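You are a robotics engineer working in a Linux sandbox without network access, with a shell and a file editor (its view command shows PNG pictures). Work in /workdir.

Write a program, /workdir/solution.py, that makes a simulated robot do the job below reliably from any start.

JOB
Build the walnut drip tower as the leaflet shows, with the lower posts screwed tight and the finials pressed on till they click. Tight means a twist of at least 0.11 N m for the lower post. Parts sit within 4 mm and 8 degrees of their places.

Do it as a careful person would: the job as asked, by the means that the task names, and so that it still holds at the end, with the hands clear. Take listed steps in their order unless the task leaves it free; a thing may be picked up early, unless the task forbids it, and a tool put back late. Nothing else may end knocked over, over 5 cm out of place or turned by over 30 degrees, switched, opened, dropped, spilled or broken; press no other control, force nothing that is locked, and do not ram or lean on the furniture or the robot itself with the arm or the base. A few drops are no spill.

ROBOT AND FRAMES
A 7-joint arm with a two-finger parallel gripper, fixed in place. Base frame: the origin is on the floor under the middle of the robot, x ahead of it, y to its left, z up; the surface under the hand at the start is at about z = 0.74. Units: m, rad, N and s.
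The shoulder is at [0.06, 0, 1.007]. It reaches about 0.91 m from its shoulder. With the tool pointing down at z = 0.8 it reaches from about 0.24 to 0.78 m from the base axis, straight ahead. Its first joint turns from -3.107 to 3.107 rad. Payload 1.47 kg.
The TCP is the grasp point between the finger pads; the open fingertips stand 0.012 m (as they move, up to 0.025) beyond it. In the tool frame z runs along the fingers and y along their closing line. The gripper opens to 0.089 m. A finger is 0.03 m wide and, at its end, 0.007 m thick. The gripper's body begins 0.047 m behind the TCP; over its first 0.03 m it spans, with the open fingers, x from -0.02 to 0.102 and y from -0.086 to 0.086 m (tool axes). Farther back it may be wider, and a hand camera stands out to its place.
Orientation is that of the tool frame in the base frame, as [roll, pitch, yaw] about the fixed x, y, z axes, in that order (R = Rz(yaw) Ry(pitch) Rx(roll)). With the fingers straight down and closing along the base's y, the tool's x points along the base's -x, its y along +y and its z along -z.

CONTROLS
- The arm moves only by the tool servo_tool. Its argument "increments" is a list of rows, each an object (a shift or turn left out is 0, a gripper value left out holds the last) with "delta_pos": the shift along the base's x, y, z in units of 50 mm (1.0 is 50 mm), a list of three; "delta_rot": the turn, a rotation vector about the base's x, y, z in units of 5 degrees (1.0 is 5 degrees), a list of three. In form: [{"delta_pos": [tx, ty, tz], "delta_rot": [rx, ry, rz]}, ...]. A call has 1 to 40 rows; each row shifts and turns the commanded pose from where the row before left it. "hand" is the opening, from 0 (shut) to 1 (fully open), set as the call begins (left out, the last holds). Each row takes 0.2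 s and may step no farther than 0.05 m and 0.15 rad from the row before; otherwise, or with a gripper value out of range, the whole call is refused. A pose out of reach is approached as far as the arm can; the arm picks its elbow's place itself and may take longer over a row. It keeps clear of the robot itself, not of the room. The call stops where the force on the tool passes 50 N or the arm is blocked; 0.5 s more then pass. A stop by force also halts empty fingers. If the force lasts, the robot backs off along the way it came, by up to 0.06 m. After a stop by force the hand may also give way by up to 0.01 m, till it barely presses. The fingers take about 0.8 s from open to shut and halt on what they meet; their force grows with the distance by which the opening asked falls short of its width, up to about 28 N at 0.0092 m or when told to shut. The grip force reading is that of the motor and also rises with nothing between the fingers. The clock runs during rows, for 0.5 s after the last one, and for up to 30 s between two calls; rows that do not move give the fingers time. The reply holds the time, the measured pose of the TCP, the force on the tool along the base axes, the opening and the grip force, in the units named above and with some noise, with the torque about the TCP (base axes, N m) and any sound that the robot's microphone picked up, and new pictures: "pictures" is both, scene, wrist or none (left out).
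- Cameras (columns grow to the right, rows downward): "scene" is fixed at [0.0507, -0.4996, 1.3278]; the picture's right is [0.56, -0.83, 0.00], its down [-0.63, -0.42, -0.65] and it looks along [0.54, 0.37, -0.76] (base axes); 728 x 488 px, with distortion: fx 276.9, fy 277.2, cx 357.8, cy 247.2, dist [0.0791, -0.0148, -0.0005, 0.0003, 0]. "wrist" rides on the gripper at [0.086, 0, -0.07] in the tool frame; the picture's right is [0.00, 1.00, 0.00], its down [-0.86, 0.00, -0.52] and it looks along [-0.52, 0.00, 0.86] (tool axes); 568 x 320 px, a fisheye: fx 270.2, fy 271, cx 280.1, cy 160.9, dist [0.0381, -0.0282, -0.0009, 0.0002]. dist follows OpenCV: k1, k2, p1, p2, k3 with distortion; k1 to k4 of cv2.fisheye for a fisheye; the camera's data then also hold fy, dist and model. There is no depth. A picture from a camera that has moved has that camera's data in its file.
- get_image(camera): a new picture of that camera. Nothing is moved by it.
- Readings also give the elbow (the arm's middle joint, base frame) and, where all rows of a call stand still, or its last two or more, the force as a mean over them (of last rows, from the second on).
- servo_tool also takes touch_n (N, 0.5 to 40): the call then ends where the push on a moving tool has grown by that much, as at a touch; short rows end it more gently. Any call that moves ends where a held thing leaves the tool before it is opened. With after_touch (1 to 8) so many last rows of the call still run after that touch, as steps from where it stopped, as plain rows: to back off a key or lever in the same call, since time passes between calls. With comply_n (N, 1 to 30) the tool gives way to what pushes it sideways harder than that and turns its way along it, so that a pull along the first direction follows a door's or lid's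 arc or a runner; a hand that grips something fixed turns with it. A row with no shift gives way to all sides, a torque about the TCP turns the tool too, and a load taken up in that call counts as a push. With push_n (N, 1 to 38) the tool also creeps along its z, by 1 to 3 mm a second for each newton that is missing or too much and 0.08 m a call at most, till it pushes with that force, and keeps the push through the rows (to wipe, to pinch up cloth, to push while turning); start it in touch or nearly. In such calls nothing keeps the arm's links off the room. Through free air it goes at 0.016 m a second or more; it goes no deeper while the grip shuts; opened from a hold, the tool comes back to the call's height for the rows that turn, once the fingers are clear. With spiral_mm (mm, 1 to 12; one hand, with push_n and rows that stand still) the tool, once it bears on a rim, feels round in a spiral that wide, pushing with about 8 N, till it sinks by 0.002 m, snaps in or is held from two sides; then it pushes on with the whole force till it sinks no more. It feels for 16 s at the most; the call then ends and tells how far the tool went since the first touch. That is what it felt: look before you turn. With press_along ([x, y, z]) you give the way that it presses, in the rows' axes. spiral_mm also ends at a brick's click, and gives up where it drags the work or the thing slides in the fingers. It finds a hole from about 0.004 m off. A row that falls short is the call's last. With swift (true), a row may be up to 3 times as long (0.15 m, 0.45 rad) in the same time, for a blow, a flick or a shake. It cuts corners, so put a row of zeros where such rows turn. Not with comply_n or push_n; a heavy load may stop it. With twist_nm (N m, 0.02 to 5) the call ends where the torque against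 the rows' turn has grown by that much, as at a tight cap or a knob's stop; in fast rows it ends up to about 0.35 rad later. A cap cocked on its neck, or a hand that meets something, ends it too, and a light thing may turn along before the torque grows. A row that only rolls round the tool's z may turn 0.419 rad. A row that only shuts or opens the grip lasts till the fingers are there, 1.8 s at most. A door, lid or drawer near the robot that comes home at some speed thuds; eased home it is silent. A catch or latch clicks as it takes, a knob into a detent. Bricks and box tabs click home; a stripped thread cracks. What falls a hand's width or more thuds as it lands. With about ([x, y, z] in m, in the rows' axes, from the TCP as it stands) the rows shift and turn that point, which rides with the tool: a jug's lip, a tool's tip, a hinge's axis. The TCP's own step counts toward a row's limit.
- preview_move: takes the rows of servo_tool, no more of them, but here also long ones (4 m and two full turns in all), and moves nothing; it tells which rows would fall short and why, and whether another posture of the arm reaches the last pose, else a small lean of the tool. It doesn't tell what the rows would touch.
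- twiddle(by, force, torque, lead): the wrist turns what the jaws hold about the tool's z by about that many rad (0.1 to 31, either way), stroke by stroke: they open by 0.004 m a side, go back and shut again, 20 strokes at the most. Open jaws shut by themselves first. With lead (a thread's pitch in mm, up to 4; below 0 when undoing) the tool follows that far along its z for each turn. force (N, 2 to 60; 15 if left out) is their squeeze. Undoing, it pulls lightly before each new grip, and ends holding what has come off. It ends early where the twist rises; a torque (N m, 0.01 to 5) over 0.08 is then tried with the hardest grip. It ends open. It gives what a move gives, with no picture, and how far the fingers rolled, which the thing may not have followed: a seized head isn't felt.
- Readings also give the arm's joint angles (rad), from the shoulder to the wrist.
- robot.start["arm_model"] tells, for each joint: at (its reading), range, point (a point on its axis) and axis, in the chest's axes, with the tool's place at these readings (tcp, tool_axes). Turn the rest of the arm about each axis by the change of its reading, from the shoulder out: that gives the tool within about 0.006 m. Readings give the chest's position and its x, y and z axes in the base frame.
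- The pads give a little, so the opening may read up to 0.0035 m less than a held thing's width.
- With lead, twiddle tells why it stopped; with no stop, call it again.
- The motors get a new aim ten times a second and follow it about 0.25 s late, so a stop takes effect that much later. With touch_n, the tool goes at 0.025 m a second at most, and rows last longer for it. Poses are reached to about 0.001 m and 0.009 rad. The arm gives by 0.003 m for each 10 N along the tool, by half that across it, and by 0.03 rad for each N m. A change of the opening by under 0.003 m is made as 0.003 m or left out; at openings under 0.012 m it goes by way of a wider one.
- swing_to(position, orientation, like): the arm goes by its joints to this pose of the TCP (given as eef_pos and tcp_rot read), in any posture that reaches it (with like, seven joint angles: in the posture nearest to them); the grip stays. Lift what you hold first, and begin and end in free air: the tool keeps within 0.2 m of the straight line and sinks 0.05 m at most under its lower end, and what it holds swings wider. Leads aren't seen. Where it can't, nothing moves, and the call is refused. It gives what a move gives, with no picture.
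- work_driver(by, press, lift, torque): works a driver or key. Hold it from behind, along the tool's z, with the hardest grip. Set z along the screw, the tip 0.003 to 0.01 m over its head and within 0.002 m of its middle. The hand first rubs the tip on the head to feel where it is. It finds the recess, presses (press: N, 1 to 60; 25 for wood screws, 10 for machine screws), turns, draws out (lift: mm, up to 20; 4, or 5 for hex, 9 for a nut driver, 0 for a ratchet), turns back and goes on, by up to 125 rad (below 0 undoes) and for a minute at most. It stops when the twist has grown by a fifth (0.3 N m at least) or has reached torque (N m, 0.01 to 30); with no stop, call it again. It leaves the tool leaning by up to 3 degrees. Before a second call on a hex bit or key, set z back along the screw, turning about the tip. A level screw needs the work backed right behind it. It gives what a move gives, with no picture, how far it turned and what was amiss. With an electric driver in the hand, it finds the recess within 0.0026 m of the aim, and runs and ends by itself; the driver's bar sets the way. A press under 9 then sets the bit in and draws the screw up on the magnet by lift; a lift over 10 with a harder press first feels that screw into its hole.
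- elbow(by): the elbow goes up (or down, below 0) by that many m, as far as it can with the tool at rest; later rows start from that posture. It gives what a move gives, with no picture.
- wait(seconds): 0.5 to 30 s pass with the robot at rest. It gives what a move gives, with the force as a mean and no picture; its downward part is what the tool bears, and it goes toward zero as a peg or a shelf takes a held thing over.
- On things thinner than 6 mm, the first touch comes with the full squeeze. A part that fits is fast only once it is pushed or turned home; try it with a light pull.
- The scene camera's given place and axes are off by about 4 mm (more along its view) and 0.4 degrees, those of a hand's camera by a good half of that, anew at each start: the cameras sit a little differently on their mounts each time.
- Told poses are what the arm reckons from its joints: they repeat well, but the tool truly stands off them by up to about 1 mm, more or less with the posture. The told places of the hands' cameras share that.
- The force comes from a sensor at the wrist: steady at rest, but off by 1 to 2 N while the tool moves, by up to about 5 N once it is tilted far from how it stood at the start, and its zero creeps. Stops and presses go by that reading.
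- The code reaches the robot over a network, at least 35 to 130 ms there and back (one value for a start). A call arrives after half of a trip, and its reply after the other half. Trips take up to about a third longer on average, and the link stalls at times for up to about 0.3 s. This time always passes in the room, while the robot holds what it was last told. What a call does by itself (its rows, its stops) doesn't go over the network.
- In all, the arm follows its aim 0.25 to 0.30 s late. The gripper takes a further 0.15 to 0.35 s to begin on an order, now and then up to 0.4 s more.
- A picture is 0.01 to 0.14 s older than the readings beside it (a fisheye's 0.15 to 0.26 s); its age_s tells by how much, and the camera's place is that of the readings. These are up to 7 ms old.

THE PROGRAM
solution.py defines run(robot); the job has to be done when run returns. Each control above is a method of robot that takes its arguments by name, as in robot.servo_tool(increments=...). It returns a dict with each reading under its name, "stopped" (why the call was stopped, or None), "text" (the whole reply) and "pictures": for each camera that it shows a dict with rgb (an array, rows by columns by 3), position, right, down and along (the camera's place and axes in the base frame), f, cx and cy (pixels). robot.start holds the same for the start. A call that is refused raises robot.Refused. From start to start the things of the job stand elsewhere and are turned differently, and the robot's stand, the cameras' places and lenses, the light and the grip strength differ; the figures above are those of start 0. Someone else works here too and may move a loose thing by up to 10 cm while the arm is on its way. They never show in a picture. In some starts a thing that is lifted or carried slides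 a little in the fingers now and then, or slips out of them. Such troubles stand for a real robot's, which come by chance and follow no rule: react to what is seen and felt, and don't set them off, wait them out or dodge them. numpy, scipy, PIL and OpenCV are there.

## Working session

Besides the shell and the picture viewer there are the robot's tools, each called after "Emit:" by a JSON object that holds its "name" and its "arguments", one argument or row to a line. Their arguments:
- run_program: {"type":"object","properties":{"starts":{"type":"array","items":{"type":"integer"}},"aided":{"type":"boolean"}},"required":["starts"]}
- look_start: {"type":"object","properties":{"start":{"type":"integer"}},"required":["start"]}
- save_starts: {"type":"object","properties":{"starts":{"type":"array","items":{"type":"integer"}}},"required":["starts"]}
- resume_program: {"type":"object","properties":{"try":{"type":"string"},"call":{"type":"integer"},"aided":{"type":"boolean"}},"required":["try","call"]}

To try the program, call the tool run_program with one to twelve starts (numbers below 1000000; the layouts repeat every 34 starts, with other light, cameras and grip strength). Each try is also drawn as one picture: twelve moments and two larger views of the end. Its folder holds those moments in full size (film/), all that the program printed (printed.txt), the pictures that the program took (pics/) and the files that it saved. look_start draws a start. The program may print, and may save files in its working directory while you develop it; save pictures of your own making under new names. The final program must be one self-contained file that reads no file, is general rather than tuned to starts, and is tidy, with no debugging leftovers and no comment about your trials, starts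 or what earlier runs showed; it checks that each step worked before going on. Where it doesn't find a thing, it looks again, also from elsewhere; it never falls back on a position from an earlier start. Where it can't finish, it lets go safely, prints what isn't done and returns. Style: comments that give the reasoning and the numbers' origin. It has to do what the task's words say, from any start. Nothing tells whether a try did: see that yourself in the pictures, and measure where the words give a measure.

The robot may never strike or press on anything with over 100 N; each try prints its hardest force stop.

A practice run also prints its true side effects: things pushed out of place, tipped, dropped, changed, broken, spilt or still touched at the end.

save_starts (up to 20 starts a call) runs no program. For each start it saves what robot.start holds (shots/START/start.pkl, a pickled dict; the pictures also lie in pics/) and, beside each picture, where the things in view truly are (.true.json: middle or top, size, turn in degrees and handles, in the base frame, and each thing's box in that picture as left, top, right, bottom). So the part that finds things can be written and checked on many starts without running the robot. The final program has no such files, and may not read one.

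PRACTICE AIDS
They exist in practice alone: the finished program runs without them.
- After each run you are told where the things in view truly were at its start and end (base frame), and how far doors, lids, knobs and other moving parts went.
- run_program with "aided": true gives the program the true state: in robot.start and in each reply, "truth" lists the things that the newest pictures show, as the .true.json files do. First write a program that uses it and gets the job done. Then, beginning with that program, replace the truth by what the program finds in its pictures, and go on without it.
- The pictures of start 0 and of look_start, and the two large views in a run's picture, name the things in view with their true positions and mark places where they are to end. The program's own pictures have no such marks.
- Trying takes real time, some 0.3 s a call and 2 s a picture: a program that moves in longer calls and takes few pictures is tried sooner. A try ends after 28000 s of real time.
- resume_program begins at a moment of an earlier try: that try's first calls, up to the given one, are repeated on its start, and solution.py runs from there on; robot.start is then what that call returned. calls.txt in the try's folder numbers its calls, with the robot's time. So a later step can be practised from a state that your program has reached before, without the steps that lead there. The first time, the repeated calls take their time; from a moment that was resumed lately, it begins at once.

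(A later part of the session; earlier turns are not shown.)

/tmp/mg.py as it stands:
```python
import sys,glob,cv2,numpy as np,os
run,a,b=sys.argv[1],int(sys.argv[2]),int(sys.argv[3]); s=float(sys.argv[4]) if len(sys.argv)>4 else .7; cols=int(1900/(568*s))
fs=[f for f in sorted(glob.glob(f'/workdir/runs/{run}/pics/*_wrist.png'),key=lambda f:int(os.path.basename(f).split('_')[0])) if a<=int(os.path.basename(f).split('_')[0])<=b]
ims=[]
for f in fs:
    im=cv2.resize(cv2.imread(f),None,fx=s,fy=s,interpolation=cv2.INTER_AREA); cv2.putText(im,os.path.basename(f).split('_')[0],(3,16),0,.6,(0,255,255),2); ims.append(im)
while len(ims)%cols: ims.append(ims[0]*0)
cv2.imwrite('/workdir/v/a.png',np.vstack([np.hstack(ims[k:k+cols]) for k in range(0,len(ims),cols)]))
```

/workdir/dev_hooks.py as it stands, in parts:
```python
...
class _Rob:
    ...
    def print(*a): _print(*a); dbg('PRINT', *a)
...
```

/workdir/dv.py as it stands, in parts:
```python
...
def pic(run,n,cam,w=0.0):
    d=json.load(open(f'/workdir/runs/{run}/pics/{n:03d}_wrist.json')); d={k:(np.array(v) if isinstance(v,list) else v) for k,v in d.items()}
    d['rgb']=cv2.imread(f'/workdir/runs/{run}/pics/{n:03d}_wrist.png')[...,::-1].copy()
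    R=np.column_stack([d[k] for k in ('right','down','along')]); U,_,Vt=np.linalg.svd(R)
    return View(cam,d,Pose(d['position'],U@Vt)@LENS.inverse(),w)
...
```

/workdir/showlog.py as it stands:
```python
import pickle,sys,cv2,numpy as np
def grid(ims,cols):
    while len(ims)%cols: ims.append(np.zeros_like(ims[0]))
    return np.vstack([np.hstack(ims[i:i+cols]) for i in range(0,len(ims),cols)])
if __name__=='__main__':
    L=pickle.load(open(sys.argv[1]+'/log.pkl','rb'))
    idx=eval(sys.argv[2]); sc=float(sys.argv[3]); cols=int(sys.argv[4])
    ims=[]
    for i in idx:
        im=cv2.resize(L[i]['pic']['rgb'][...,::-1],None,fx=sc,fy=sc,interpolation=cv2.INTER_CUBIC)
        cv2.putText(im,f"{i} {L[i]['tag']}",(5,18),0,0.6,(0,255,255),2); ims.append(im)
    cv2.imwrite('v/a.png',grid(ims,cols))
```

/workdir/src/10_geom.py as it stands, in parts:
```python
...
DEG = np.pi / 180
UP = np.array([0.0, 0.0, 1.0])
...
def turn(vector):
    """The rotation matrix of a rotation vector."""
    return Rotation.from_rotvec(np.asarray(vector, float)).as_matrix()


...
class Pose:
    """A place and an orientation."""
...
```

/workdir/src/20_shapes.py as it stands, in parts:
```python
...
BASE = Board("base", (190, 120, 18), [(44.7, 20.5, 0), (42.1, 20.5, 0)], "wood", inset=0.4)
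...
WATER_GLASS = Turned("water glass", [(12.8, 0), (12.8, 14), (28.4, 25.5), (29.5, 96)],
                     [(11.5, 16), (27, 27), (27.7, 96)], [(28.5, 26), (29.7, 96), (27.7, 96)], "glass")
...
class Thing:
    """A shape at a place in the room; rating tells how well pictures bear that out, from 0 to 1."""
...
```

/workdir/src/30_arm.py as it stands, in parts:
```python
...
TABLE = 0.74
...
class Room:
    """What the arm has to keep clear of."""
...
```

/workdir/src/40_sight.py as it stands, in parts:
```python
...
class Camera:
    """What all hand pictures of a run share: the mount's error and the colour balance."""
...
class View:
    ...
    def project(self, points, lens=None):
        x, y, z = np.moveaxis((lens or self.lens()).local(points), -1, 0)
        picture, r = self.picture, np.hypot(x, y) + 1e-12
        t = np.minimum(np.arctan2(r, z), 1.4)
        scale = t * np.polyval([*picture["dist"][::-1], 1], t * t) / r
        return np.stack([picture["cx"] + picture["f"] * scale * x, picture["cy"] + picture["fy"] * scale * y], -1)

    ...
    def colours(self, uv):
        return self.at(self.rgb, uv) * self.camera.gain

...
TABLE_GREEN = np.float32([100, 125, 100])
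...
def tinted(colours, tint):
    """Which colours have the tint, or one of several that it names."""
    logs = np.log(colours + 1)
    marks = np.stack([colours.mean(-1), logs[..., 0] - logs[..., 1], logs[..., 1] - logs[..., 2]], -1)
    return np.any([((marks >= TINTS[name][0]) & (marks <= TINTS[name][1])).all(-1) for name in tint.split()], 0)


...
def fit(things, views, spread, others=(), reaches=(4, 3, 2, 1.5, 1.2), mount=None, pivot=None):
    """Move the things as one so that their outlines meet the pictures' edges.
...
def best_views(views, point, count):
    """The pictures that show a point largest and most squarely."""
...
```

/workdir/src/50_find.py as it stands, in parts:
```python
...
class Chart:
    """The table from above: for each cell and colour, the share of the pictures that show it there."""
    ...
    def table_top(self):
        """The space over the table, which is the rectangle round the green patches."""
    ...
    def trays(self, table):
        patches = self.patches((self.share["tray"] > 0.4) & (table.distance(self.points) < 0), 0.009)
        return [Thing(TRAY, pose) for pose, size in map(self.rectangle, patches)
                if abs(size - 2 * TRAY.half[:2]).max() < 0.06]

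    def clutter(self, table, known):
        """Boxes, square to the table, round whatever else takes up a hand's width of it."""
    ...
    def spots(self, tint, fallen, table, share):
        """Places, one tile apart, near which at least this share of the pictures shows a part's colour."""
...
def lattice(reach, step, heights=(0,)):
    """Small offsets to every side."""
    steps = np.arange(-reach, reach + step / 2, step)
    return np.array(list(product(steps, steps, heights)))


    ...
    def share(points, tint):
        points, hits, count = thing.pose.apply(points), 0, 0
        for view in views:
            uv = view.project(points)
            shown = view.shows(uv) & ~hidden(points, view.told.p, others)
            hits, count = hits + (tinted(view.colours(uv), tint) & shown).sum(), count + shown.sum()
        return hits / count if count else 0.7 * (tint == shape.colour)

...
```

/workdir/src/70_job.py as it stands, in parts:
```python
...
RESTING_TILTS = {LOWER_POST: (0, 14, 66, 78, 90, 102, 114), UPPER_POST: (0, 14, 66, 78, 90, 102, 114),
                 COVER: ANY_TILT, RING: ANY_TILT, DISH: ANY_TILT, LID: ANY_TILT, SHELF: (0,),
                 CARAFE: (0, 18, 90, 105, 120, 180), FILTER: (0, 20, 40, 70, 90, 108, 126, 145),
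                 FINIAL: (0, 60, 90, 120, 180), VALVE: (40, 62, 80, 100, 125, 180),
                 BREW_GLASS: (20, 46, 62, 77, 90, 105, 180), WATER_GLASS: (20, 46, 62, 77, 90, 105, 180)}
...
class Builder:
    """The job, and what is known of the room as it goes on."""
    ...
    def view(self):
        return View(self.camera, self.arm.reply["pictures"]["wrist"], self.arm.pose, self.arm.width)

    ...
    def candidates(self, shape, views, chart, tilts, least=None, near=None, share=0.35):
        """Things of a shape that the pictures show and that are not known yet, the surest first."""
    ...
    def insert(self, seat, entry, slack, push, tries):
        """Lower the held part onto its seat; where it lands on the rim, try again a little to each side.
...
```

View /workdir/runs/043_start151/film.png

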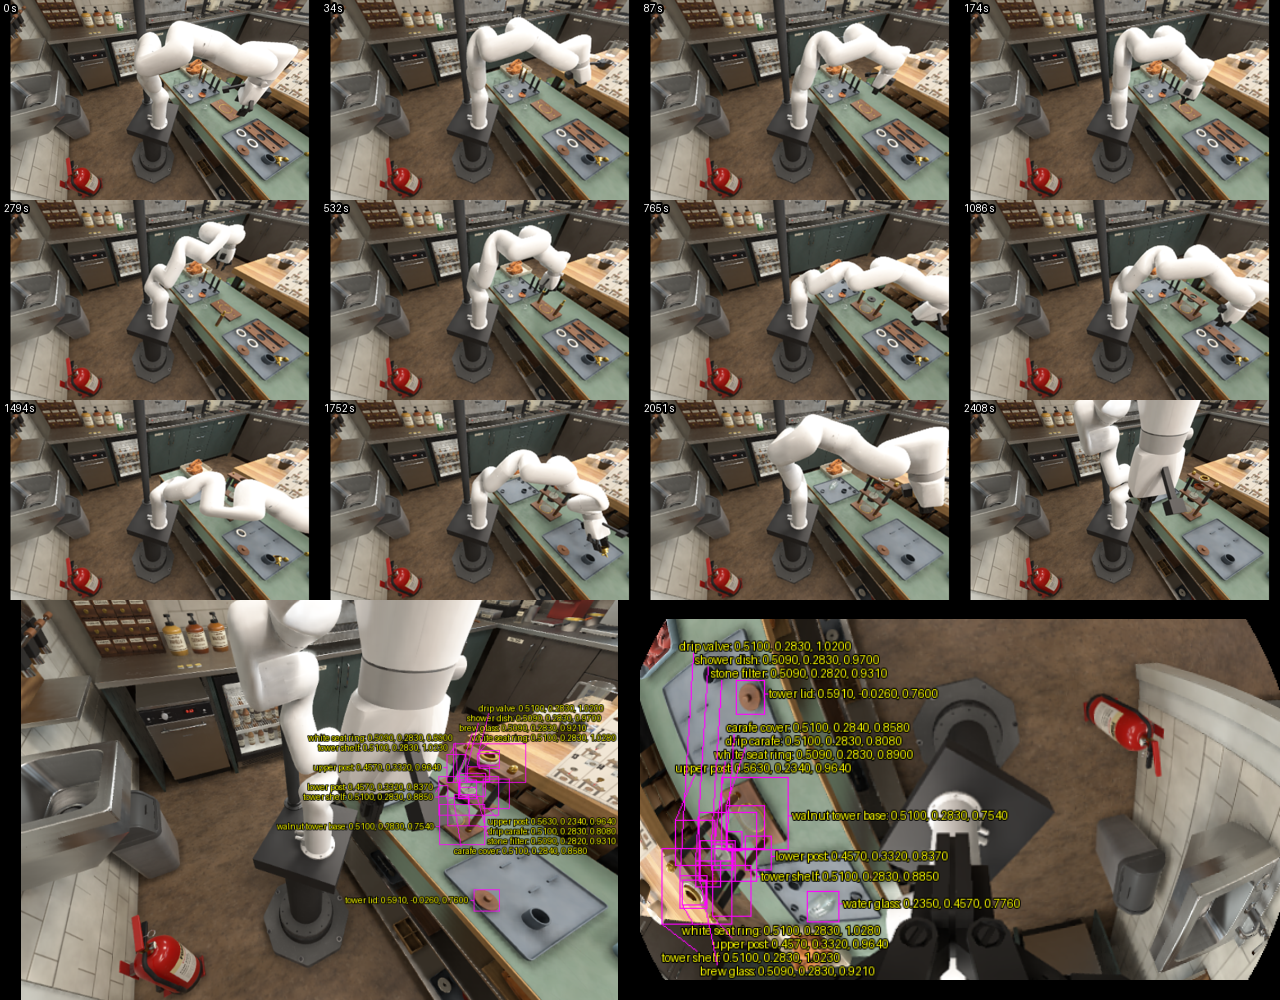

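View /workdir/runs/043_start154/film.png

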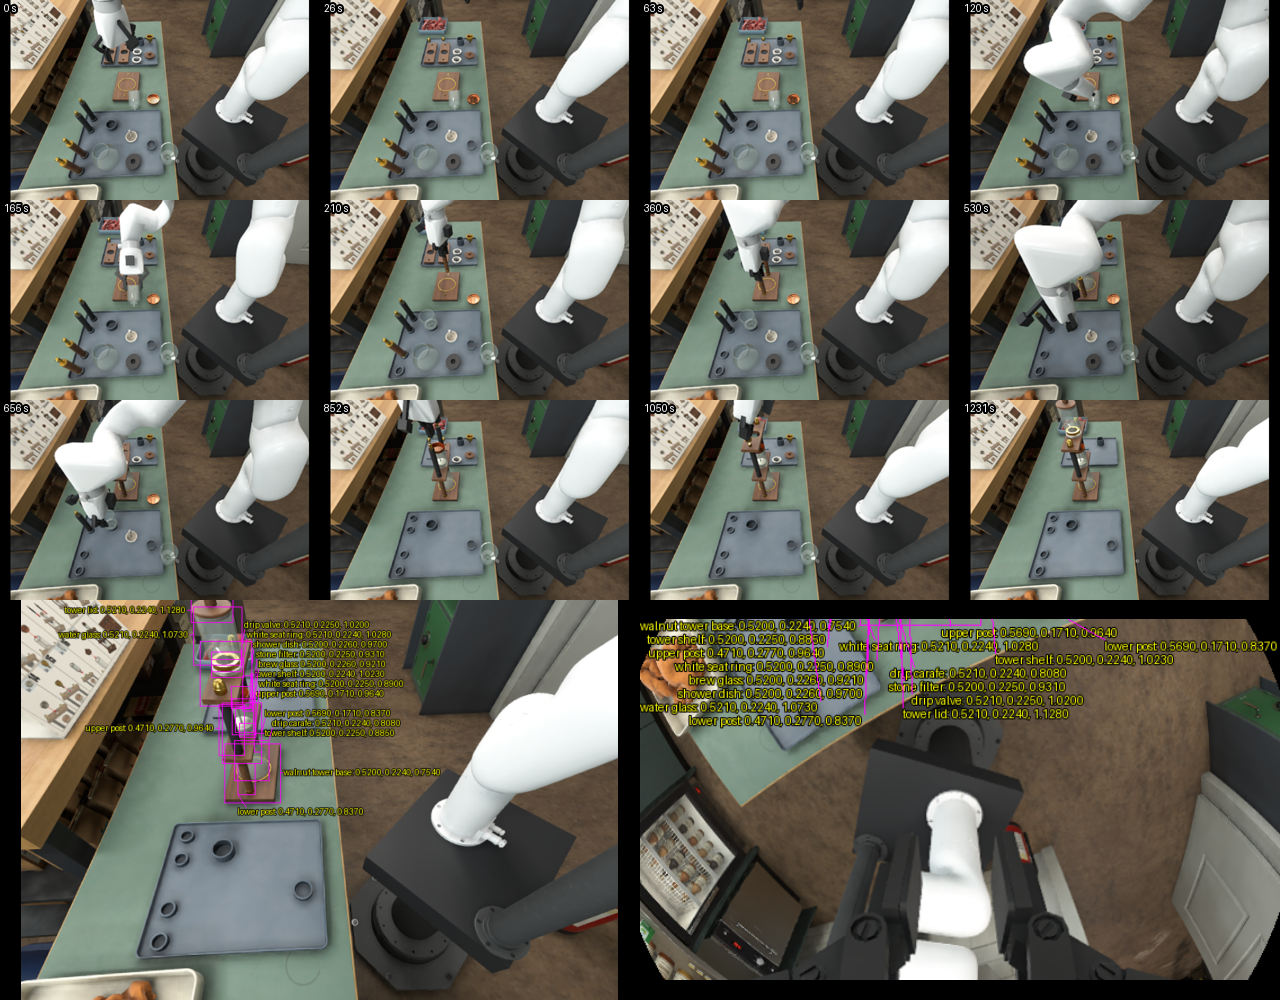

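```bash
cd /workdir; cat dv.py; cat src/50_find.py
```

```text
import pickle,glob,time,sys,json
for f in sorted(glob.glob('/workdir/src/[1-7]*.py')): exec(compile(open(f).read(),f,'exec'))
np.set_printoptions(precision=4,suppress=True,linewidth=200)
from showlog import grid
NAMES={'walnut tower base':BASE,'upper post':UPPER_POST,'lower post':LOWER_POST,'tower shelf':SHELF,'white seat ring':RING,'drip carafe':CARAFE,'carafe cover':COVER,'brew glass':BREW_GLASS,'stone filter':FILTER,'shower dish':DISH,'drip valve':VALVE,'water glass':WATER_GLASS,'tower lid':LID}
def load(run,cam=None):
    L=pickle.load(open(f'/workdir/runs/{run}/log.pkl','rb')); cam=cam or Camera()
    V=[View(cam,l['pic'],Pose(l['p'],l['R']),l['w']) for l in L]
    for v,l in zip(V,L): v.tag=l['tag']
    T=[]
    for l in L:
        for t in l.get('truth') or []:
            if not any(u['name']==t['name'] and np.linalg.norm(np.subtract(u['centre'],t['centre']))<.01 for u in T): T.append(t)
    return cam,V,T
def tthing(t):
    sh=NAMES.get(t['name'],FINIAL if 'finial' in t['name'] else None)
    if sh is None: return None
    return Thing(sh,Pose(np.array(t['centre'])-UP*t['size'][2]/2,turn(UP*t['yaw']*DEG)))
def big(v,s=2): return cv2.resize(v.picture['rgb'][...,::-1],None,fx=s,fy=s,interpolation=cv2.INTER_CUBIC)
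def dots(im,uv,s=2,c=(0,0,255),r=1):
    for u in uv:
        if abs(u).max()<3000: cv2.circle(im,tuple(np.round((u+.5)*s-.5).astype(int).tolist()),r,c,-1)
RUNS=['008_start%d'%s for s in (0,3,6,11,13,14,18,19)]
exec(open('/workdir/dev_hooks.py').read().split("LOG, TR =")[0])
np.set_printoptions(precision=2,suppress=True,linewidth=200)
def load2(run):
    L=pickle.load(open(f'/workdir/runs/{run}/log.pkl','rb')); cam=Camera(); cam.fix=L[-1]['state']['fix']; cam.gain=L[-1]['state']['gain']; V=[]
    for l in L:
        v=View(cam,dict(l['pic'],rgb=cv2.imdecode(l['jpg'],1)),Pose(l['p'],l['R']),l['w']); v.tag=l['tag']; v.n=l['n']; v.truth=l['truth']; v.state=l['state']; V.append(v)
    return cam,V
def st(v,k): return _unpack(v.state[k]) if k=='held' else [_unpack(x) for x in v.state[k]]
def pic(run,n,cam,w=0.0):
    d=json.load(open(f'/workdir/runs/{run}/pics/{n:03d}_wrist.json')); d={k:(np.array(v) if isinstance(v,list) else v) for k,v in d.items()}
    d['rgb']=cv2.imread(f'/workdir/runs/{run}/pics/{n:03d}_wrist.png')[...,::-1].copy()
    R=np.column_stack([d[k] for k in ('right','down','along')]); U,_,Vt=np.linalg.svd(R)
    return View(cam,d,Pose(d['position'],U@Vt)@LENS.inverse(),w)
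def ray(v,uv,z):
    from scipy.optimize import least_squares
    p0=v.told.p+v.told.axis*(z-v.told.p[2])/v.told.axis[2]
    return np.r_[least_squares(lambda x:v.project(np.array([[*x,z]]))[0]-uv,p0[:2]).x,z]
def builder(s):
    b=Builder.__new__(Builder); b.room=Room(); b.camera=Camera(); b.held=None; b.lost=[]; _restore(b,s); return b


# ------------------------------------------------------------ finding parts

class Chart:
    """The table from above: for each cell and colour, the share of the pictures that show it there."""
    CELL = 3 * MM
    CORNER = np.array([-0.25, -0.9, TABLE + 0.008])

    def __init__(self, views):
        x, y = np.mgrid[0:1.4:self.CELL, 0:1.9:self.CELL]
        self.points = self.CORNER + np.stack([x, y, 0 * x], -1)
        seen, votes = np.zeros(x.shape), {tint: np.zeros(x.shape, np.float32) for tint in TINTS}
        for view in views:
            uv = view.project(self.points)
            weight = view.shows(uv) * unit(view.told.p - self.points)[..., 2] ** 2
            seen += weight
            colours = view.colours(uv)
            for tint in TINTS:
                votes[tint] += weight * tinted(colours, tint)
        self.seen = seen > 0.1
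        for tint in TINTS:
            votes[tint] *= self.seen / (seen + 1e-6)
        self.share = votes

    def disc(self, diameter):
        return cv2.getStructuringElement(cv2.MORPH_ELLIPSE, (int(diameter / self.CELL) | 1,) * 2)

    def patches(self, mask, least_width):
        """The outlines of a mask's patches, largest first."""
        mask = cv2.morphologyEx(mask.astype(np.uint8), cv2.MORPH_OPEN, self.disc(least_width))
        outlines = cv2.findContours(mask, cv2.RETR_EXTERNAL, cv2.CHAIN_APPROX_SIMPLE)[0]
        return sorted(outlines, key=cv2.contourArea, reverse=True)

    def table_top(self):
        """The space over the table, which is the rectangle round the green patches."""
        green = [patch for patch in self.patches(self.share["table"] > 0.6, 0.04)
                 if cv2.contourArea(patch) * self.CELL ** 2 > 0.008]
        if not green:
            raise Trouble("the table is nowhere to be seen")
        pose, size = self.rectangle(np.vstack(green))
        return Thing(Board("table", [*size / MM, 400], [], None), pose.raised(-0.1))

    def rectangle(self, patch):
        """The pose of the rectangle round a patch, with y along its length, and its size."""
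        (y, x), (along_y, along_x), angle = cv2.minAreaRect(patch)
        yaw = (90 * (along_x > along_y) - angle) * DEG
        return (Pose([*self.CORNER[:2] + self.CELL * np.array([x, y]), TABLE], turn(UP * yaw)),
                np.sort([along_x, along_y]) * self.CELL)

    def trays(self, table):
        patches = self.patches((self.share["tray"] > 0.4) & (table.distance(self.points) < 0), 0.009)
        return [Thing(TRAY, pose) for pose, size in map(self.rectangle, patches)
                if abs(size - 2 * TRAY.half[:2]).max() < 0.06]

    def clutter(self, table, known):
        """Boxes, square to the table, round whatever else takes up a hand's width of it."""
        other = (table.distance(self.points) < 0) & self.seen & (self.share["table"] < 0.1)
        for thing in known:
            other[other] = thing.distance(self.points[other]) > 0.012
        boxes = []
        for patch in self.patches(other, 0.07):
            corners = table.pose.local(self.points[patch[:, 0, 1], patch[:, 0, 0]])[:, :2]
            middle = table.pose.apply([*(corners.min(0) + corners.max(0)) / 2, 0])
            if np.ptp(corners, axis=0).min() > 0.095:
                boxes.append(Thing(Board("bin", [*np.ptp(corners, axis=0) / MM, 100], [], None),
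                                   Pose([*middle[:2], TABLE], table.pose.R)))
        return boxes

    def spots(self, tint, fallen, table, share):
        """Places, one tile apart, near which at least this share of the pictures shows a part's colour."""
        area = (self.seen & (table.distance(self.points) < 0)).astype(np.uint8)
        if tint != "glass" or fallen:
            area &= sum(self.share[name] for name in tint.split()) >= share
        if fallen:
            # Blurred edges take on all sorts of colours, but only in thin lines.
            area = cv2.morphologyEx(area, cv2.MORPH_OPEN, self.disc(0.02 if tint == "glass" else 0.009))
        step = int(TILE / self.CELL)
        near = cv2.dilate(area, np.ones((step + 4, step + 4), np.uint8))
        return self.points[::step, ::step][near[::step, ::step] > 0]


TILE = 0.045        # a search tries the offsets within one such square at a time


def lattice(reach, step, heights=(0,)):
    """Small offsets to every side."""
    steps = np.arange(-reach, reach + step / 2, step)
    return np.array(list(product(steps, steps, heights)))


def resting(shape, tilt, yaw, spot):
    """The shape with its middle over a spot and its lowest point on it."""
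    R = turn(UP * yaw) @ turn([0, tilt, 0])
    return Thing(shape, Pose(spot - R @ shape.middle * [1, 1, 0] + UP * shape.depth_below(R[:, 2]), R))


def gleam_share(thing, views, others):
    """How much of a glass's mouth shows as a line that is brighter than both its sides."""
    points, tangents = circle(thing.shape.outside[-1, 0] - 1 * MM, thing.shape.height)
    points, tangents, hits, count = thing.pose.apply(points), tangents @ thing.pose.R.T, 0, 10
    for view in views:
        uv = view.project(points)
        along = unit(view.project(points + 1e-4 * tangents) - uv)
        line, *sides = (sum(view.at(view.tone, uv + k * along + side * along[:, ::-1] * [1, -1]).mean(-1)
                            for k in (-1.5, 0, 1.5)) / 3 for side in (0, -2.5, 2.5))
        shown = view.shows(uv) & ~hidden(points, view.told.p, others)
        hits, count = hits + (shown & (line > np.maximum(*sides) + 0.5)).sum(), count + shown.sum()
    return hits / count


def veil_share(thing, views, others):
    """How much of a lying glass's flanks is paler just inside the outline than just outside."""
    hits, count = 0, 10
    for view in views:
        points, tangents = outline([thing], view, others)
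        points = points[abs(tangents @ thing.pose.axis) > 0.9]
        if len(points):
            out = unit(thing.pose.local(points) * [1, 1, 0]) @ thing.pose.R.T * MM
            inside, outside = (sum(view.at(view.tone, view.project(points + out * side * k))[:, 2] for k in (2, 3, 4))
                               for side in (-1, 1))
            hits, count = hits + (inside > outside + 6).sum(), count + len(points)
    return hits / count


def colour_share(thing, views, others=()):
    """How much of the thing shows in its own colour; the pin of a post, which tells its ends apart, counts extra."""
    def share(points, tint):
        points, hits, count = thing.pose.apply(points), 0, 0
        for view in views:
            uv = view.project(points)
            shown = view.shows(uv) & ~hidden(points, view.told.p, others)
            hits, count = hits + (tinted(view.colours(uv), tint) & shown).sum(), count + shown.sum()
        return hits / count if count else 0.7 * (tint == shape.colour)

    shape = thing.shape
    if shape in (LOWER_POST, UPPER_POST):
        pin = np.outer(shape.height - np.arange(3, 16, 2) * MM, UP)
        right_end_up = 0.6 + share(pin, "brass glint") + 0.3 * (thing.pose.tilt < 0.1)
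        return share(shape.core, shape.colour) * min(1.0, right_end_up)
    return share(shape.core, shape.colour)


def settle(thing, views, others=(), shift=0.004, lean=0.03):
    """Fit a thing that is roughly placed, and rate the result by its edges and its look."""
    near = best_views(views, thing.middle, 4)
    if not near:
        return Thing(thing.shape, thing.pose)
    (thing,), support = fit([thing], near, [shift] * 3 + [lean, lean, max(lean, 0.03)], others)
    colour = 1.0 if tint_of(thing) == "any" else colour_share(thing, near, others)
    # chance: the share of an outline that meets edges just anywhere. Glass is told by its gleam or veil.
    if tint_of(thing) == "any":
        chance, look = 0.34, min(1.0, gleam_share(thing, near, others) / 0.55)
    elif tint_of(thing) == "glass":
        chance, look = 0.17, min(1.0, veil_share(thing, near, others) / 0.75) ** 2 * min(1.0, colour / 0.65)
    else:
        chance, look = 0.28, min(1.0, colour / 0.9) ** 2
    # Shade and glare spoil the look, but from close by, edges that fit far better than by chance are proof enough.
    if np.mean([np.linalg.norm(view.told.p - thing.middle) for view in near]) < 0.27:
        look = max(look, np.clip((support - chance) / 0.12, 0, 1) * min(1.0, colour / 0.35) ** 2)
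    return Thing(thing.shape, thing.pose, support * look)


def footing(thing, others):
    """How likely a pose is: 1 where the thing just touches something, less where it floats, 0 where it is sunk in."""
    skin = thing.pose.apply(thing.shape.skin)
    # Things without a colour are modelled only roughly: they may bear a part, but don't rule it out.
    gaps = [max(other.distance(skin).min(), -1 if other.shape.colour else 0) for other in others]
    gap = min(gaps + [skin[:, 2].min() - TABLE])
    return 0.8 + 0.2 * np.exp(-(gap / 0.004) ** 2) if gap > 0 else np.exp(-(gap / 0.007) ** 2)


def polish(thing, views, others):
    """The best fit near that of a fallen thing. A fit sticks to the edges it first meets, so other leans are tried."""
    def refit(swing, lean=0.12):
        middle = Pose(best.pose.apply(np.median(thing.shape.core[:, 2]) * UP))
        guess = Thing(thing.shape, middle.nudged(np.r_[0, 0, 0, swing]) @ middle.inverse() @ best.pose)
        offsets = lattice(0.008, 0.002, np.arange(-8, 9, 4) * MM)
        guess.place(guess.pose.shifted(offsets[match(guess, near, offsets, 1).argmax()]))
        return rated(guess, lean)

    def rated(guess, lean):
        guess = settle(guess, views, others, 0.003, lean)
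        return Thing(guess.shape, guess.pose, guess.rating * footing(guess, others))

    best, near = rated(thing, 0.12), best_views(views, thing.middle, 4)
    if not near:
        return best
    for _ in range(4):
        step = min(0.007 / thing.shape.bound, 0.4)
        across = heading(bearing(best.pose.axis) + np.pi / 2)
        swings = [axis * side * step for axis in (across, cross(across, best.pose.axis)) for side in (-1, 1)]
        swings += [0 * UP] + [axis * np.pi for axis in (across, UP) if thing.shape.round]
        better = max(map(refit, swings), key=lambda trial: trial.rating)
        best, gain = max(best, better, key=lambda trial: trial.rating), better.rating - best.rating
        if gain < 0.01:
            break
    # If standing or lying flat fits about as well, that is the likelier.
    to_flat = np.pi / 2 * round(best.pose.tilt * 2 / np.pi) - best.pose.tilt
    flat = refit(heading(bearing(best.pose.axis) + np.pi / 2) * to_flat, 0.004)
    return flat if flat.rating > 0.95 * best.rating else best


def search(shape, views, spots, tilts, others, possible):
    """The best possible fits of a shape that rests near one of the spots, each with its rating.

    Without tilts it is taken to stand there. With them it has fallen, and may lie up to 2 cm higher on other things.
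    """
    offsets, blur = (lattice(0.024, 0.004, (0, 0.009, 0.018)), 2) if tilts else (lattice(0.024, 0.002), 0)
    # From one yaw to the next, the ends move by about 8 mm.
    attitudes = [(tilt, yaw) for tilt in np.array(tilts or [0]) * DEG for yaw in
                 np.linspace(0, 2 * np.pi, int(1 + np.sin(tilt) * max(12, 2 * np.pi * shape.bound / 0.009)), False)]
    guesses = []
    for spot in spots:
        near = best_views(views, spot + UP * min(shape.radius, shape.height / 2), 3)
        if not shape.round:
            # A board's round middle is found first, then the way it is turned.
            score = match(Thing(shape.hub, Pose(spot)), near, offsets, blur / 2)
            for yaw in np.arange(0, np.pi, 3 * DEG) if score.max() > 0.06 else ():
                thing = resting(shape, 0, yaw, spot + offsets[score.argmax()])
                guesses.append((match(thing, near, np.zeros((1, 3)), blur)[0], thing))
            continue
        for tilt, yaw in attitudes:
            thing = resting(shape, tilt, yaw, spot)
            score = match(thing, near, offsets, blur)
            guesses.append((score.max(), Thing(shape, thing.pose.shifted(offsets[score.argmax()]))))
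    found, tried = [], []
    for _, guess in sorted(guesses, key=lambda guess: -guess[0]):
        if len(tried) < (30 if tilts else 10) and possible(guess) and not any(
                np.linalg.norm(guess.middle - old.middle) < 0.012
                and angle_between(guess.pose.axis, old.pose.axis) < 0.4 for old in tried):
            tried.append(guess)
            found.append(settle(guess, views, others, lean=0.15 if tilts else 0.03))
    found.sort(key=lambda thing: -thing.rating)
    if tilts:
        found = [polish(thing, views, others) for thing in found[:4]]
    return sorted(filter(possible, found), key=lambda thing: -thing.rating)


def measure_hold(view, held):
    """How a part sits in the fingers: as expected, or else slid and swung between the pads.

    Poses are in the tool frame. Returns the pose, and whether the part has slid.
    """
    hand, shape = view.hand, held.shape
    pinch = hand @ Pose([0, 0, tip_depth(view.width) - 0.005])
    expected = Thing(shape, hand @ held.pose)
    (kept,), support = fit([expected], [view], [0.0007, 0.0006, 0.0005, 0.005, 0.008, 0.005], pivot=pinch)
    across = hand.R[:, 1]
    down = unit(across * across[2] - UP)
    steps = np.arange(-4, 4.1, 0.5) * MM
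    offsets = np.array([down * d + cross(down, across) * s for d in steps for s in steps[3:-3]])
    guesses = []
    for slide, swing in product((0, 0.008, 0.016, 0.024), np.arange(-24, 25, 2) * DEG):
        pose = (pinch.nudged(np.r_[down * slide, across * swing]) @ pinch.inverse()) @ expected.pose
        # Of poses that look alike, the one that asks for the least sideways creep and swing is the likeliest.
        likelihood = 1 - 30 * abs(offsets @ cross(down, across)) - 0.25 * abs(swing)
        score = match(Thing(shape, pose), [view], offsets) * likelihood
        guesses.append((score.max(), Thing(shape, pose.shifted(offsets[score.argmax()]))))
    fits = [fit([guess], [view], [0.001, 0.0006, 0.002, 0.005, 0.03, 0.005], pivot=pinch)
            for _, guess in sorted(guesses, key=lambda guess: -guess[0])[:4]]
    (moved,), better = max(fits, key=lambda result: result[1])
    # One picture hardly tells a shift along its line of sight, so any creep but a downward one needs clear proof.
    shift = (moved.pose @ expected.pose.inverse()).apply(pinch.p) - pinch.p
    creep = abs(shift @ cross(down, across)) + max(-shift @ down, 0)
    ends = np.array([0 * UP, shape.height * UP])
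    slid = (better > support + 0.01 + 30 * creep
            and np.linalg.norm(moved.pose.apply(ends) - kept.pose.apply(ends), axis=1).max() > 1.5 * MM)
    return hand.inverse() @ (moved if slid else kept).pose, slid
```

```bash
cd /workdir; ls runs/043_start151/pics | grep png | tail -95 | tr '\n' ' '; echo; ls runs/043_start154/pics | grep png | wc -l; cat runs/043_start151/pics/200_wrist.json; sed -n 640,700p runs/043_start151/calls.txt | cut -c1-110
```

```text
598_wrist.png 603_wrist.png 605_wrist.png 607_wrist.png 611_wrist.png 614_wrist.png 617_wrist.png 621_wrist.png 625_wrist.png 630_wrist.png 634_wrist.png 641_wrist.png 643_wrist.png 645_wrist.png 650_wrist.png 653_wrist.png 660_wrist.png 662_wrist.png 666_wrist.png 671_wrist.png 676_wrist.png 680_wrist.png 682_wrist.png 686_wrist.png 688_wrist.png 690_wrist.png 692_wrist.png 695_wrist.png 697_wrist.png 700_wrist.png 702_wrist.png 705_wrist.png 707_wrist.png 710_wrist.png 712_wrist.png 715_wrist.png 718_wrist.png 720_wrist.png 722_wrist.png 725_wrist.png 727_wrist.png 729_wrist.png 731_wrist.png 734_wrist.png 736_wrist.png 739_wrist.png 741_wrist.png 744_wrist.png 746_wrist.png 750_wrist.png 752_wrist.png 754_wrist.png 756_wrist.png 759_wrist.png 761_wrist.png 763_wrist.png 765_wrist.png 768_wrist.png 770_wrist.png 773_wrist.png 775_wrist.png 778_wrist.png 780_wrist.png 784_wrist.png 787_wrist.png 790_wrist.png 793_wrist.png 796_wrist.png 798_wrist.png 800_wrist.png 803_wrist.png 805_wrist.png 807_wrist.png 809_wrist.png 811_wrist.png 813_wrist.png 815_wrist.png 817_wrist.png 820_wrist.png 822_wrist.png 826_wrist.png 828_wrist.png 830_wrist.png 832_wrist.png 835_wrist.png 837_wrist.png 839_wrist.png 841_wrist.png 843_wrist.png 845_wrist.png 848_wrist.png 850_wrist.png 853_wrist.png 855_wrist.png 858_wrist.png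 
143
640 1870.2 s servo_tool
641 1872.7 s servo_tool
642 1873.8 s servo_tool
643 1876.2 s servo_tool
644 1877.2 s elbow
645 1878.2 s servo_tool
646 1881.1 s servo_tool
647 1882.1 s servo_tool
648 1885.0 s servo_tool
649 1886.0 s elbow
650 1887.1 s servo_tool
651 1889.5 s servo_tool
652 1890.6 s servo_tool
653 1893.1 s servo_tool
654 1894.1 s elbow
655 1895.2 s servo_tool
656 1897.6 s servo_tool
657 1898.7 s servo_tool
658 1901.1 s servo_tool
659 1902.1 s elbow
660 1903.1 s servo_tool
661 1905.6 s servo_tool
662 1906.6 s servo_tool
663 1940.1 s servo_tool
664 1942.3 s servo_tool
665 1943.4 s servo_tool
666 1945.0 s servo_tool
667 1946.1 s servo_tool
668 1947.8 s servo_tool
669 1948.8 s servo_tool
670 1976.4 s servo_tool
671 1977.5 s servo_tool
672 1979.9 s servo_tool
673 1981.0 s elbow
674 1982.1 s servo_tool
675 1984.6 s servo_tool
676 1985.6 s servo_tool
677 1988.1 s servo_tool
678 1989.1 s servo_tool
679 1992.0 s servo_tool
680 1993.0 s servo_tool
681 1995.9 s servo_tool
682 1996.8 s elbow
683 1997.8 s servo_tool
684 2000.3 s servo_tool
685 2001.4 s servo_tool
686 2003.8 s servo_tool
687 2004.9 s elbow
688 2005.9 s servo_tool
689 2008.4 s servo_tool
690 2009.4 s servo_tool
691 2011.9 s servo_tool
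692 2012.8 s elbow
693 2013.9 s servo_tool
694 2016.3 s servo_tool
695 2017.4 s servo_tool
696 2050.8 s servo_tool
697 2053.1 s servo_tool
698 2054.1 s servo_tool
699 2055.8 s servo_tool
700 2056.8 s servo_toolcat: runs/043_start151/pics/200_wrist.json: No such file or directory
```

```bash
cd /workdir; python3 /tmp/mg.py 043_start151 650 725 0.66; cp v/a.png v/b.png; ls runs/043_start154/pics | grep wrist.png | tr '\n' ' '
```

```text
000_wrist.png 006_wrist.png 009_wrist.png 011_wrist.png 014_wrist.png 016_wrist.png 019_wrist.png 022_wrist.png 025_wrist.png 029_wrist.png 031_wrist.png 036_wrist.png 039_wrist.png 041_wrist.png 045_wrist.png 051_wrist.png 056_wrist.png 058_wrist.png 063_wrist.png 066_wrist.png 071_wrist.png 075_wrist.png 083_wrist.png 087_wrist.png 089_wrist.png 095_wrist.png 099_wrist.png 111_wrist.png 113_wrist.png 115_wrist.png 117_wrist.png 123_wrist.png 126_wrist.png 139_wrist.png 141_wrist.png 143_wrist.png 145_wrist.png 150_wrist.png 154_wrist.png 161_wrist.png 163_wrist.png 167_wrist.png 169_wrist.png 174_wrist.png 177_wrist.png 185_wrist.png 187_wrist.png 189_wrist.png 191_wrist.png 196_wrist.png 200_wrist.png 207_wrist.png 209_wrist.png 211_wrist.png 213_wrist.png 219_wrist.png 222_wrist.png 229_wrist.png 231_wrist.png 233_wrist.png 235_wrist.png 241_wrist.png 244_wrist.png 251_wrist.png 253_wrist.png 255_wrist.png 258_wrist.png 263_wrist.png 266_wrist.png 273_wrist.png 275_wrist.png 278_wrist.png 280_wrist.png 285_wrist.png 287_wrist.png 294_wrist.png 296_wrist.png 298_wrist.png 300_wrist.png 306_wrist.png 309_wrist.png 316_wrist.png 318_wrist.png 320_wrist.png 322_wrist.png 328_wrist.png 330_wrist.png 337_wrist.png 339_wrist.png 342_wrist.png 345_wrist.png 349_wrist.png 353_wrist.png 355_wrist.png 360_wrist.png 363_wrist.png 370_wrist.png 373_wrist.png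 378_wrist.png 380_wrist.png 382_wrist.png 384_wrist.png 389_wrist.png 395_wrist.png 399_wrist.png 404_wrist.png 406_wrist.png 411_wrist.png 415_wrist.png 423_wrist.png 425_wrist.png 430_wrist.png 432_wrist.png 437_wrist.png 441_wrist.png 449_wrist.png 451_wrist.png 456_wrist.png 458_wrist.png 463_wrist.png 466_wrist.png 473_wrist.png 476_wrist.png 479_wrist.png 481_wrist.png 486_wrist.png 489_wrist.png 496_wrist.png 498_wrist.png 502_wrist.png 504_wrist.png 510_wrist.png 513_wrist.png 520_wrist.png 522_wrist.png 525_wrist.png 527_wrist.png 532_wrist.png 535_wrist.png 542_wrist.png 545_wrist.png 547_wrist.png 
```

View /workdir/v/b.png

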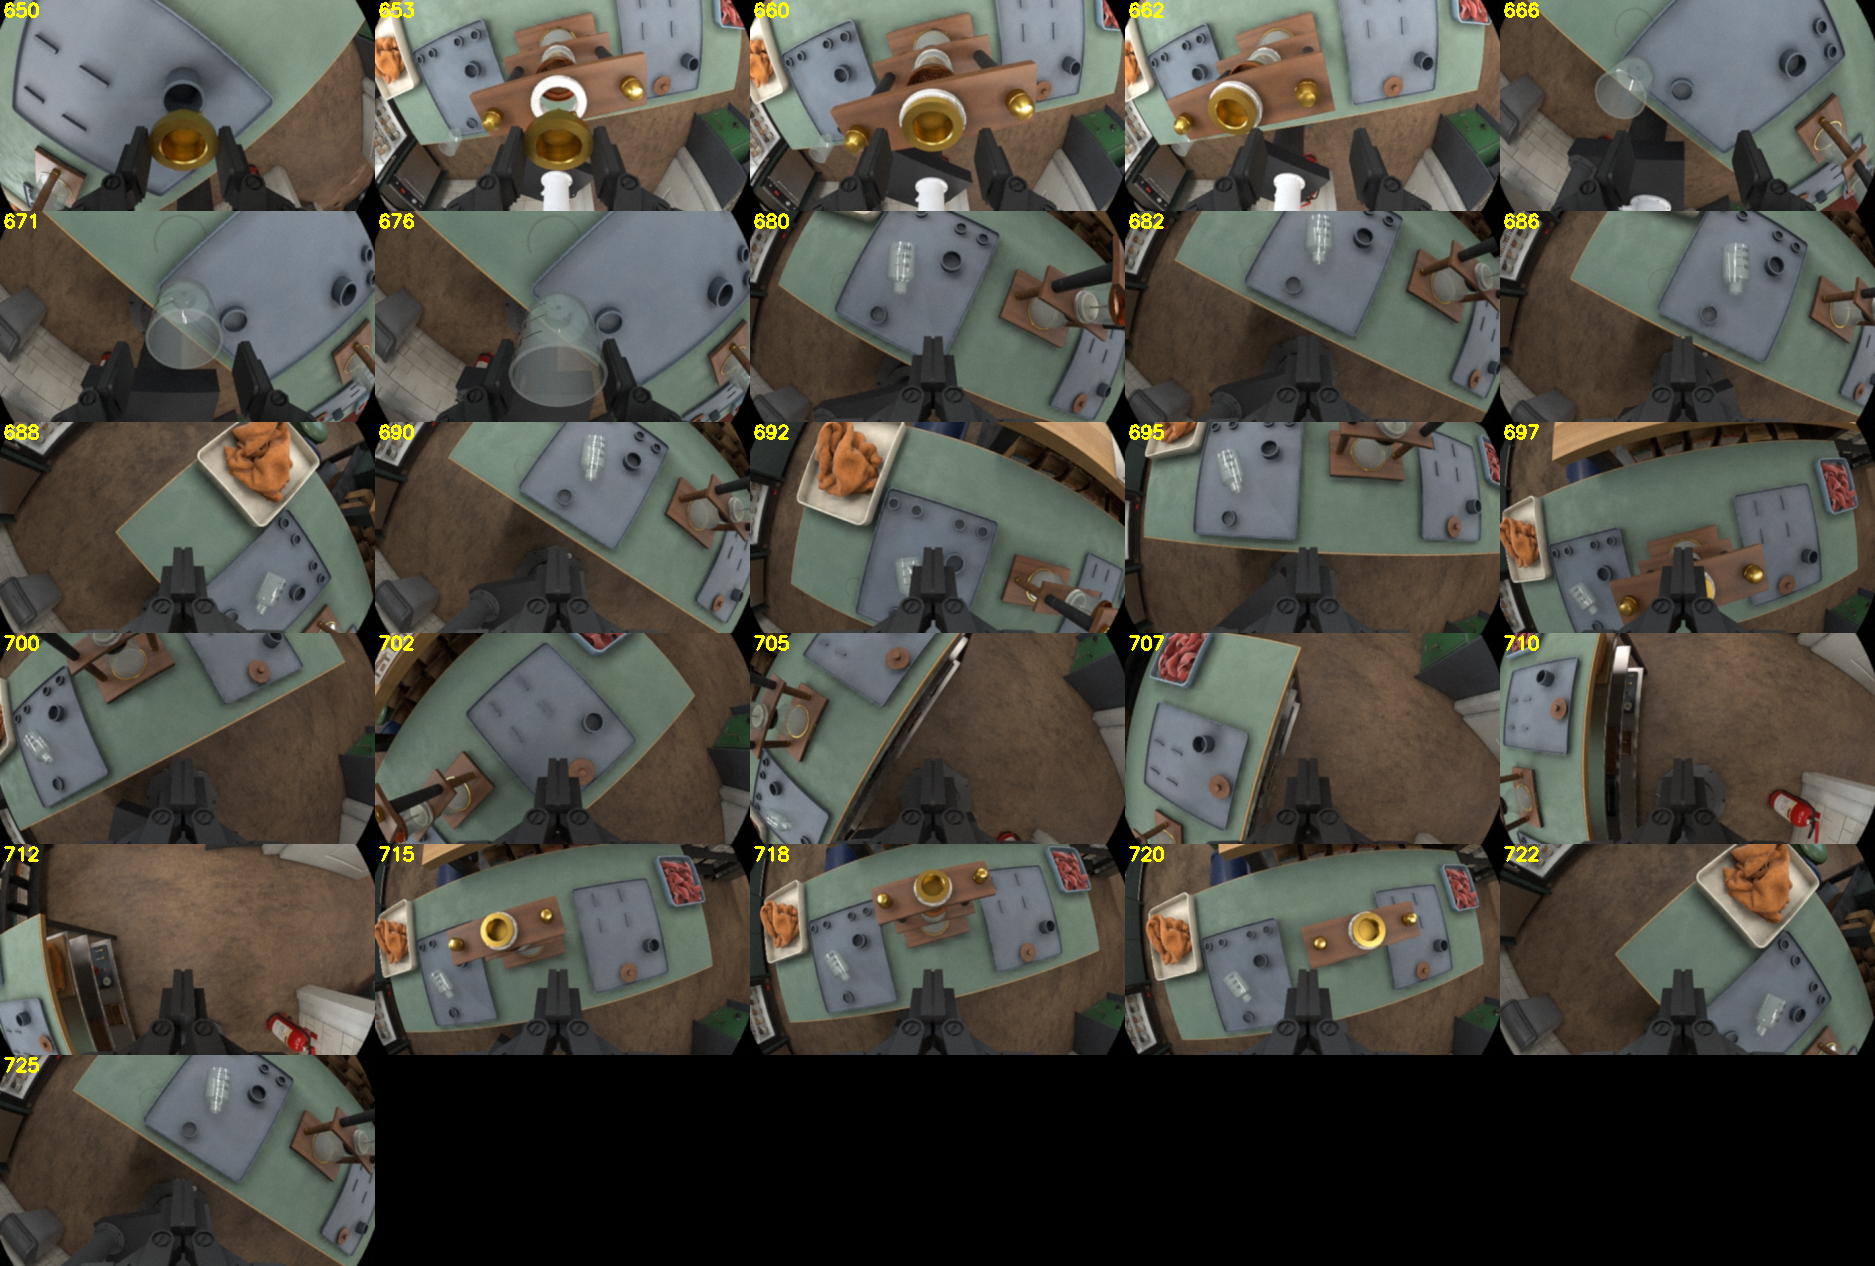

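```bash
cd /workdir; cat > /tmp/s151.py <<'EOF'
import sys; sys.path.insert(0,'/workdir')
from dv import *
import os
def setup(run):
    ns=sorted(int(os.path.basename(f).split('_')[0]) for f in glob.glob(f'/workdir/runs/{run}/pics/*_wrist.png'))
    b=Builder.__new__(Builder); b.room=Room(); b.camera=Camera(); b.held=None; b.lost=[]; b.misses=[]
    views=[pic(run,n,b.camera) for n in ns[1:12]]
    pixels = np.vstack([view.rgb[view.clear > 0][::20] for view in views])
    green = (pixels[:, 1] > 1.08 * pixels[:, 0]) & (pixels[:, 1] > 1.05 * pixels[:, 2]) & (pixels[:, 1] > 60)
    b.camera.gain = TABLE_GREEN / np.median(pixels[green], 0)
    chart=Chart(views); b.room.table=chart.table_top(); b.trays=chart.trays(b.room.table)
    base=b.candidates(BASE,views,chart,())[0]
    b.room.bins=chart.clutter(b.room.table,b.trays+[base]); b.room.fixtures=b.trays+b.room.bins; b.room.tower=[base]
    vs=best_views(views,base.middle,4)+[pic(run,n,b.camera) for n in ns[12:16]]
    base = Thing(BASE, Pose([*base.pose.p[:2], TABLE], turn(UP * base.pose.yaw)))
    b.room.tower,_=fit([base], vs, [0.005, 0.005, 0.0003, 0, 0, 0.05], mount=[0.003] * 3 + [0.005] * 3, reaches=(8, 6, 4, 3, 2, 1.5, 1.2, 1.2))
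    return b,ns
if __name__=='__main__':
    run='043_start151'; b,ns=setup(run); print(ns[:18], b.camera.gain, b.camera.fix*1000, b.room.tower[0].pose.p)
    V=[pic(run,n,b.camera) for n in (680,682,686)]
    P=np.array([0.235,0.457,0.776])
    for v in V+[pic(run,n,b.camera) for n in (688,690,695)]:
        pts=P+lattice(0.015,0.003); c=v.colours(v.project(pts)); l=np.log(c+1)
        m=np.c_[c.mean(1),l[:,0]-l[:,1],l[:,1]-l[:,2]]
        tr=v.colours(v.project(P+[-.02,-.08,-.03]+lattice(0.01,0.003))); lt=np.log(tr+1)
        print(np.percentile(m,[10,50,90],axis=0).T.tolist().__repr__()[:0], np.percentile(m,[10,50,90],axis=0).T.ravel(), 'glass',tinted(c,'glass').mean().round(2), 'tray', np.median(np.c_[tr.mean(1),lt[:,0]-lt[:,1],lt[:,1]-lt[:,2]],0))
    ch=Chart(V); s=ch.spots('glass',True,b.room.table,.35); print(len(s), s[np.linalg.norm((s-P)[:,:2],axis=1)<.06])
    k=np.linalg.norm((ch.points-P)[...,:2],axis=-1)<.03; print('share',np.percentile(ch.share['glass'][k],[10,50,90]))
    f=b.candidates(WATER_GLASS,V,ch,RESTING_TILTS[WATER_GLASS],least=.001,near=P)
    print([(t.middle*1000,round(t.pose.tilt/DEG),round(t.rating,2)) for t in f])
EOF
python3 /tmp/s151.py; python3 /tmp/mg.py 043_start154 241 287 0.66
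```

```text
[0, 7, 10, 13, 17, 19, 22, 25, 27, 30, 32, 35, 39, 42, 44, 48, 54, 58] [0.98 1.06 0.96] [ 2.65  0.33 -1.    2.84  0.54 -2.54] [0.51 0.28 0.74]
 [133.48 150.13 185.79  -0.14  -0.13  -0.11   0.1    0.11   0.13] glass 1.0 tray [109.    -0.14   0.03]
 [127.21 152.84 193.83  -0.15  -0.14  -0.12   0.1    0.12   0.13] glass 1.0 tray [115.85  -0.14   0.03]
 [137.83 150.18 184.8   -0.15  -0.14  -0.12   0.1    0.12   0.13] glass 1.0 tray [113.84  -0.14   0.03]
 [132.83 138.16 153.14  -0.16  -0.14  -0.12   0.1    0.12   0.13] glass 1.0 tray [113.16  -0.14   0.03]
 [140.18 165.48 200.54  -0.15  -0.13  -0.12   0.1    0.12   0.13] glass 1.0 tray [122.67  -0.14   0.03]
 [132.17 159.17 192.21  -0.15  -0.14  -0.12   0.11   0.12   0.13] glass 1.0 tray [121.98  -0.13   0.04]
39 [[0.2  0.45 0.75]
 [0.2  0.49 0.75]
 [0.24 0.4  0.75]
 [0.24 0.45 0.75]
 [0.24 0.49 0.75]
 [0.29 0.45 0.75]]
share [0.66 1.   1.  ]
[(array([240.35, 464.38, 794.17]), 22, np.float64(0.11))]
```

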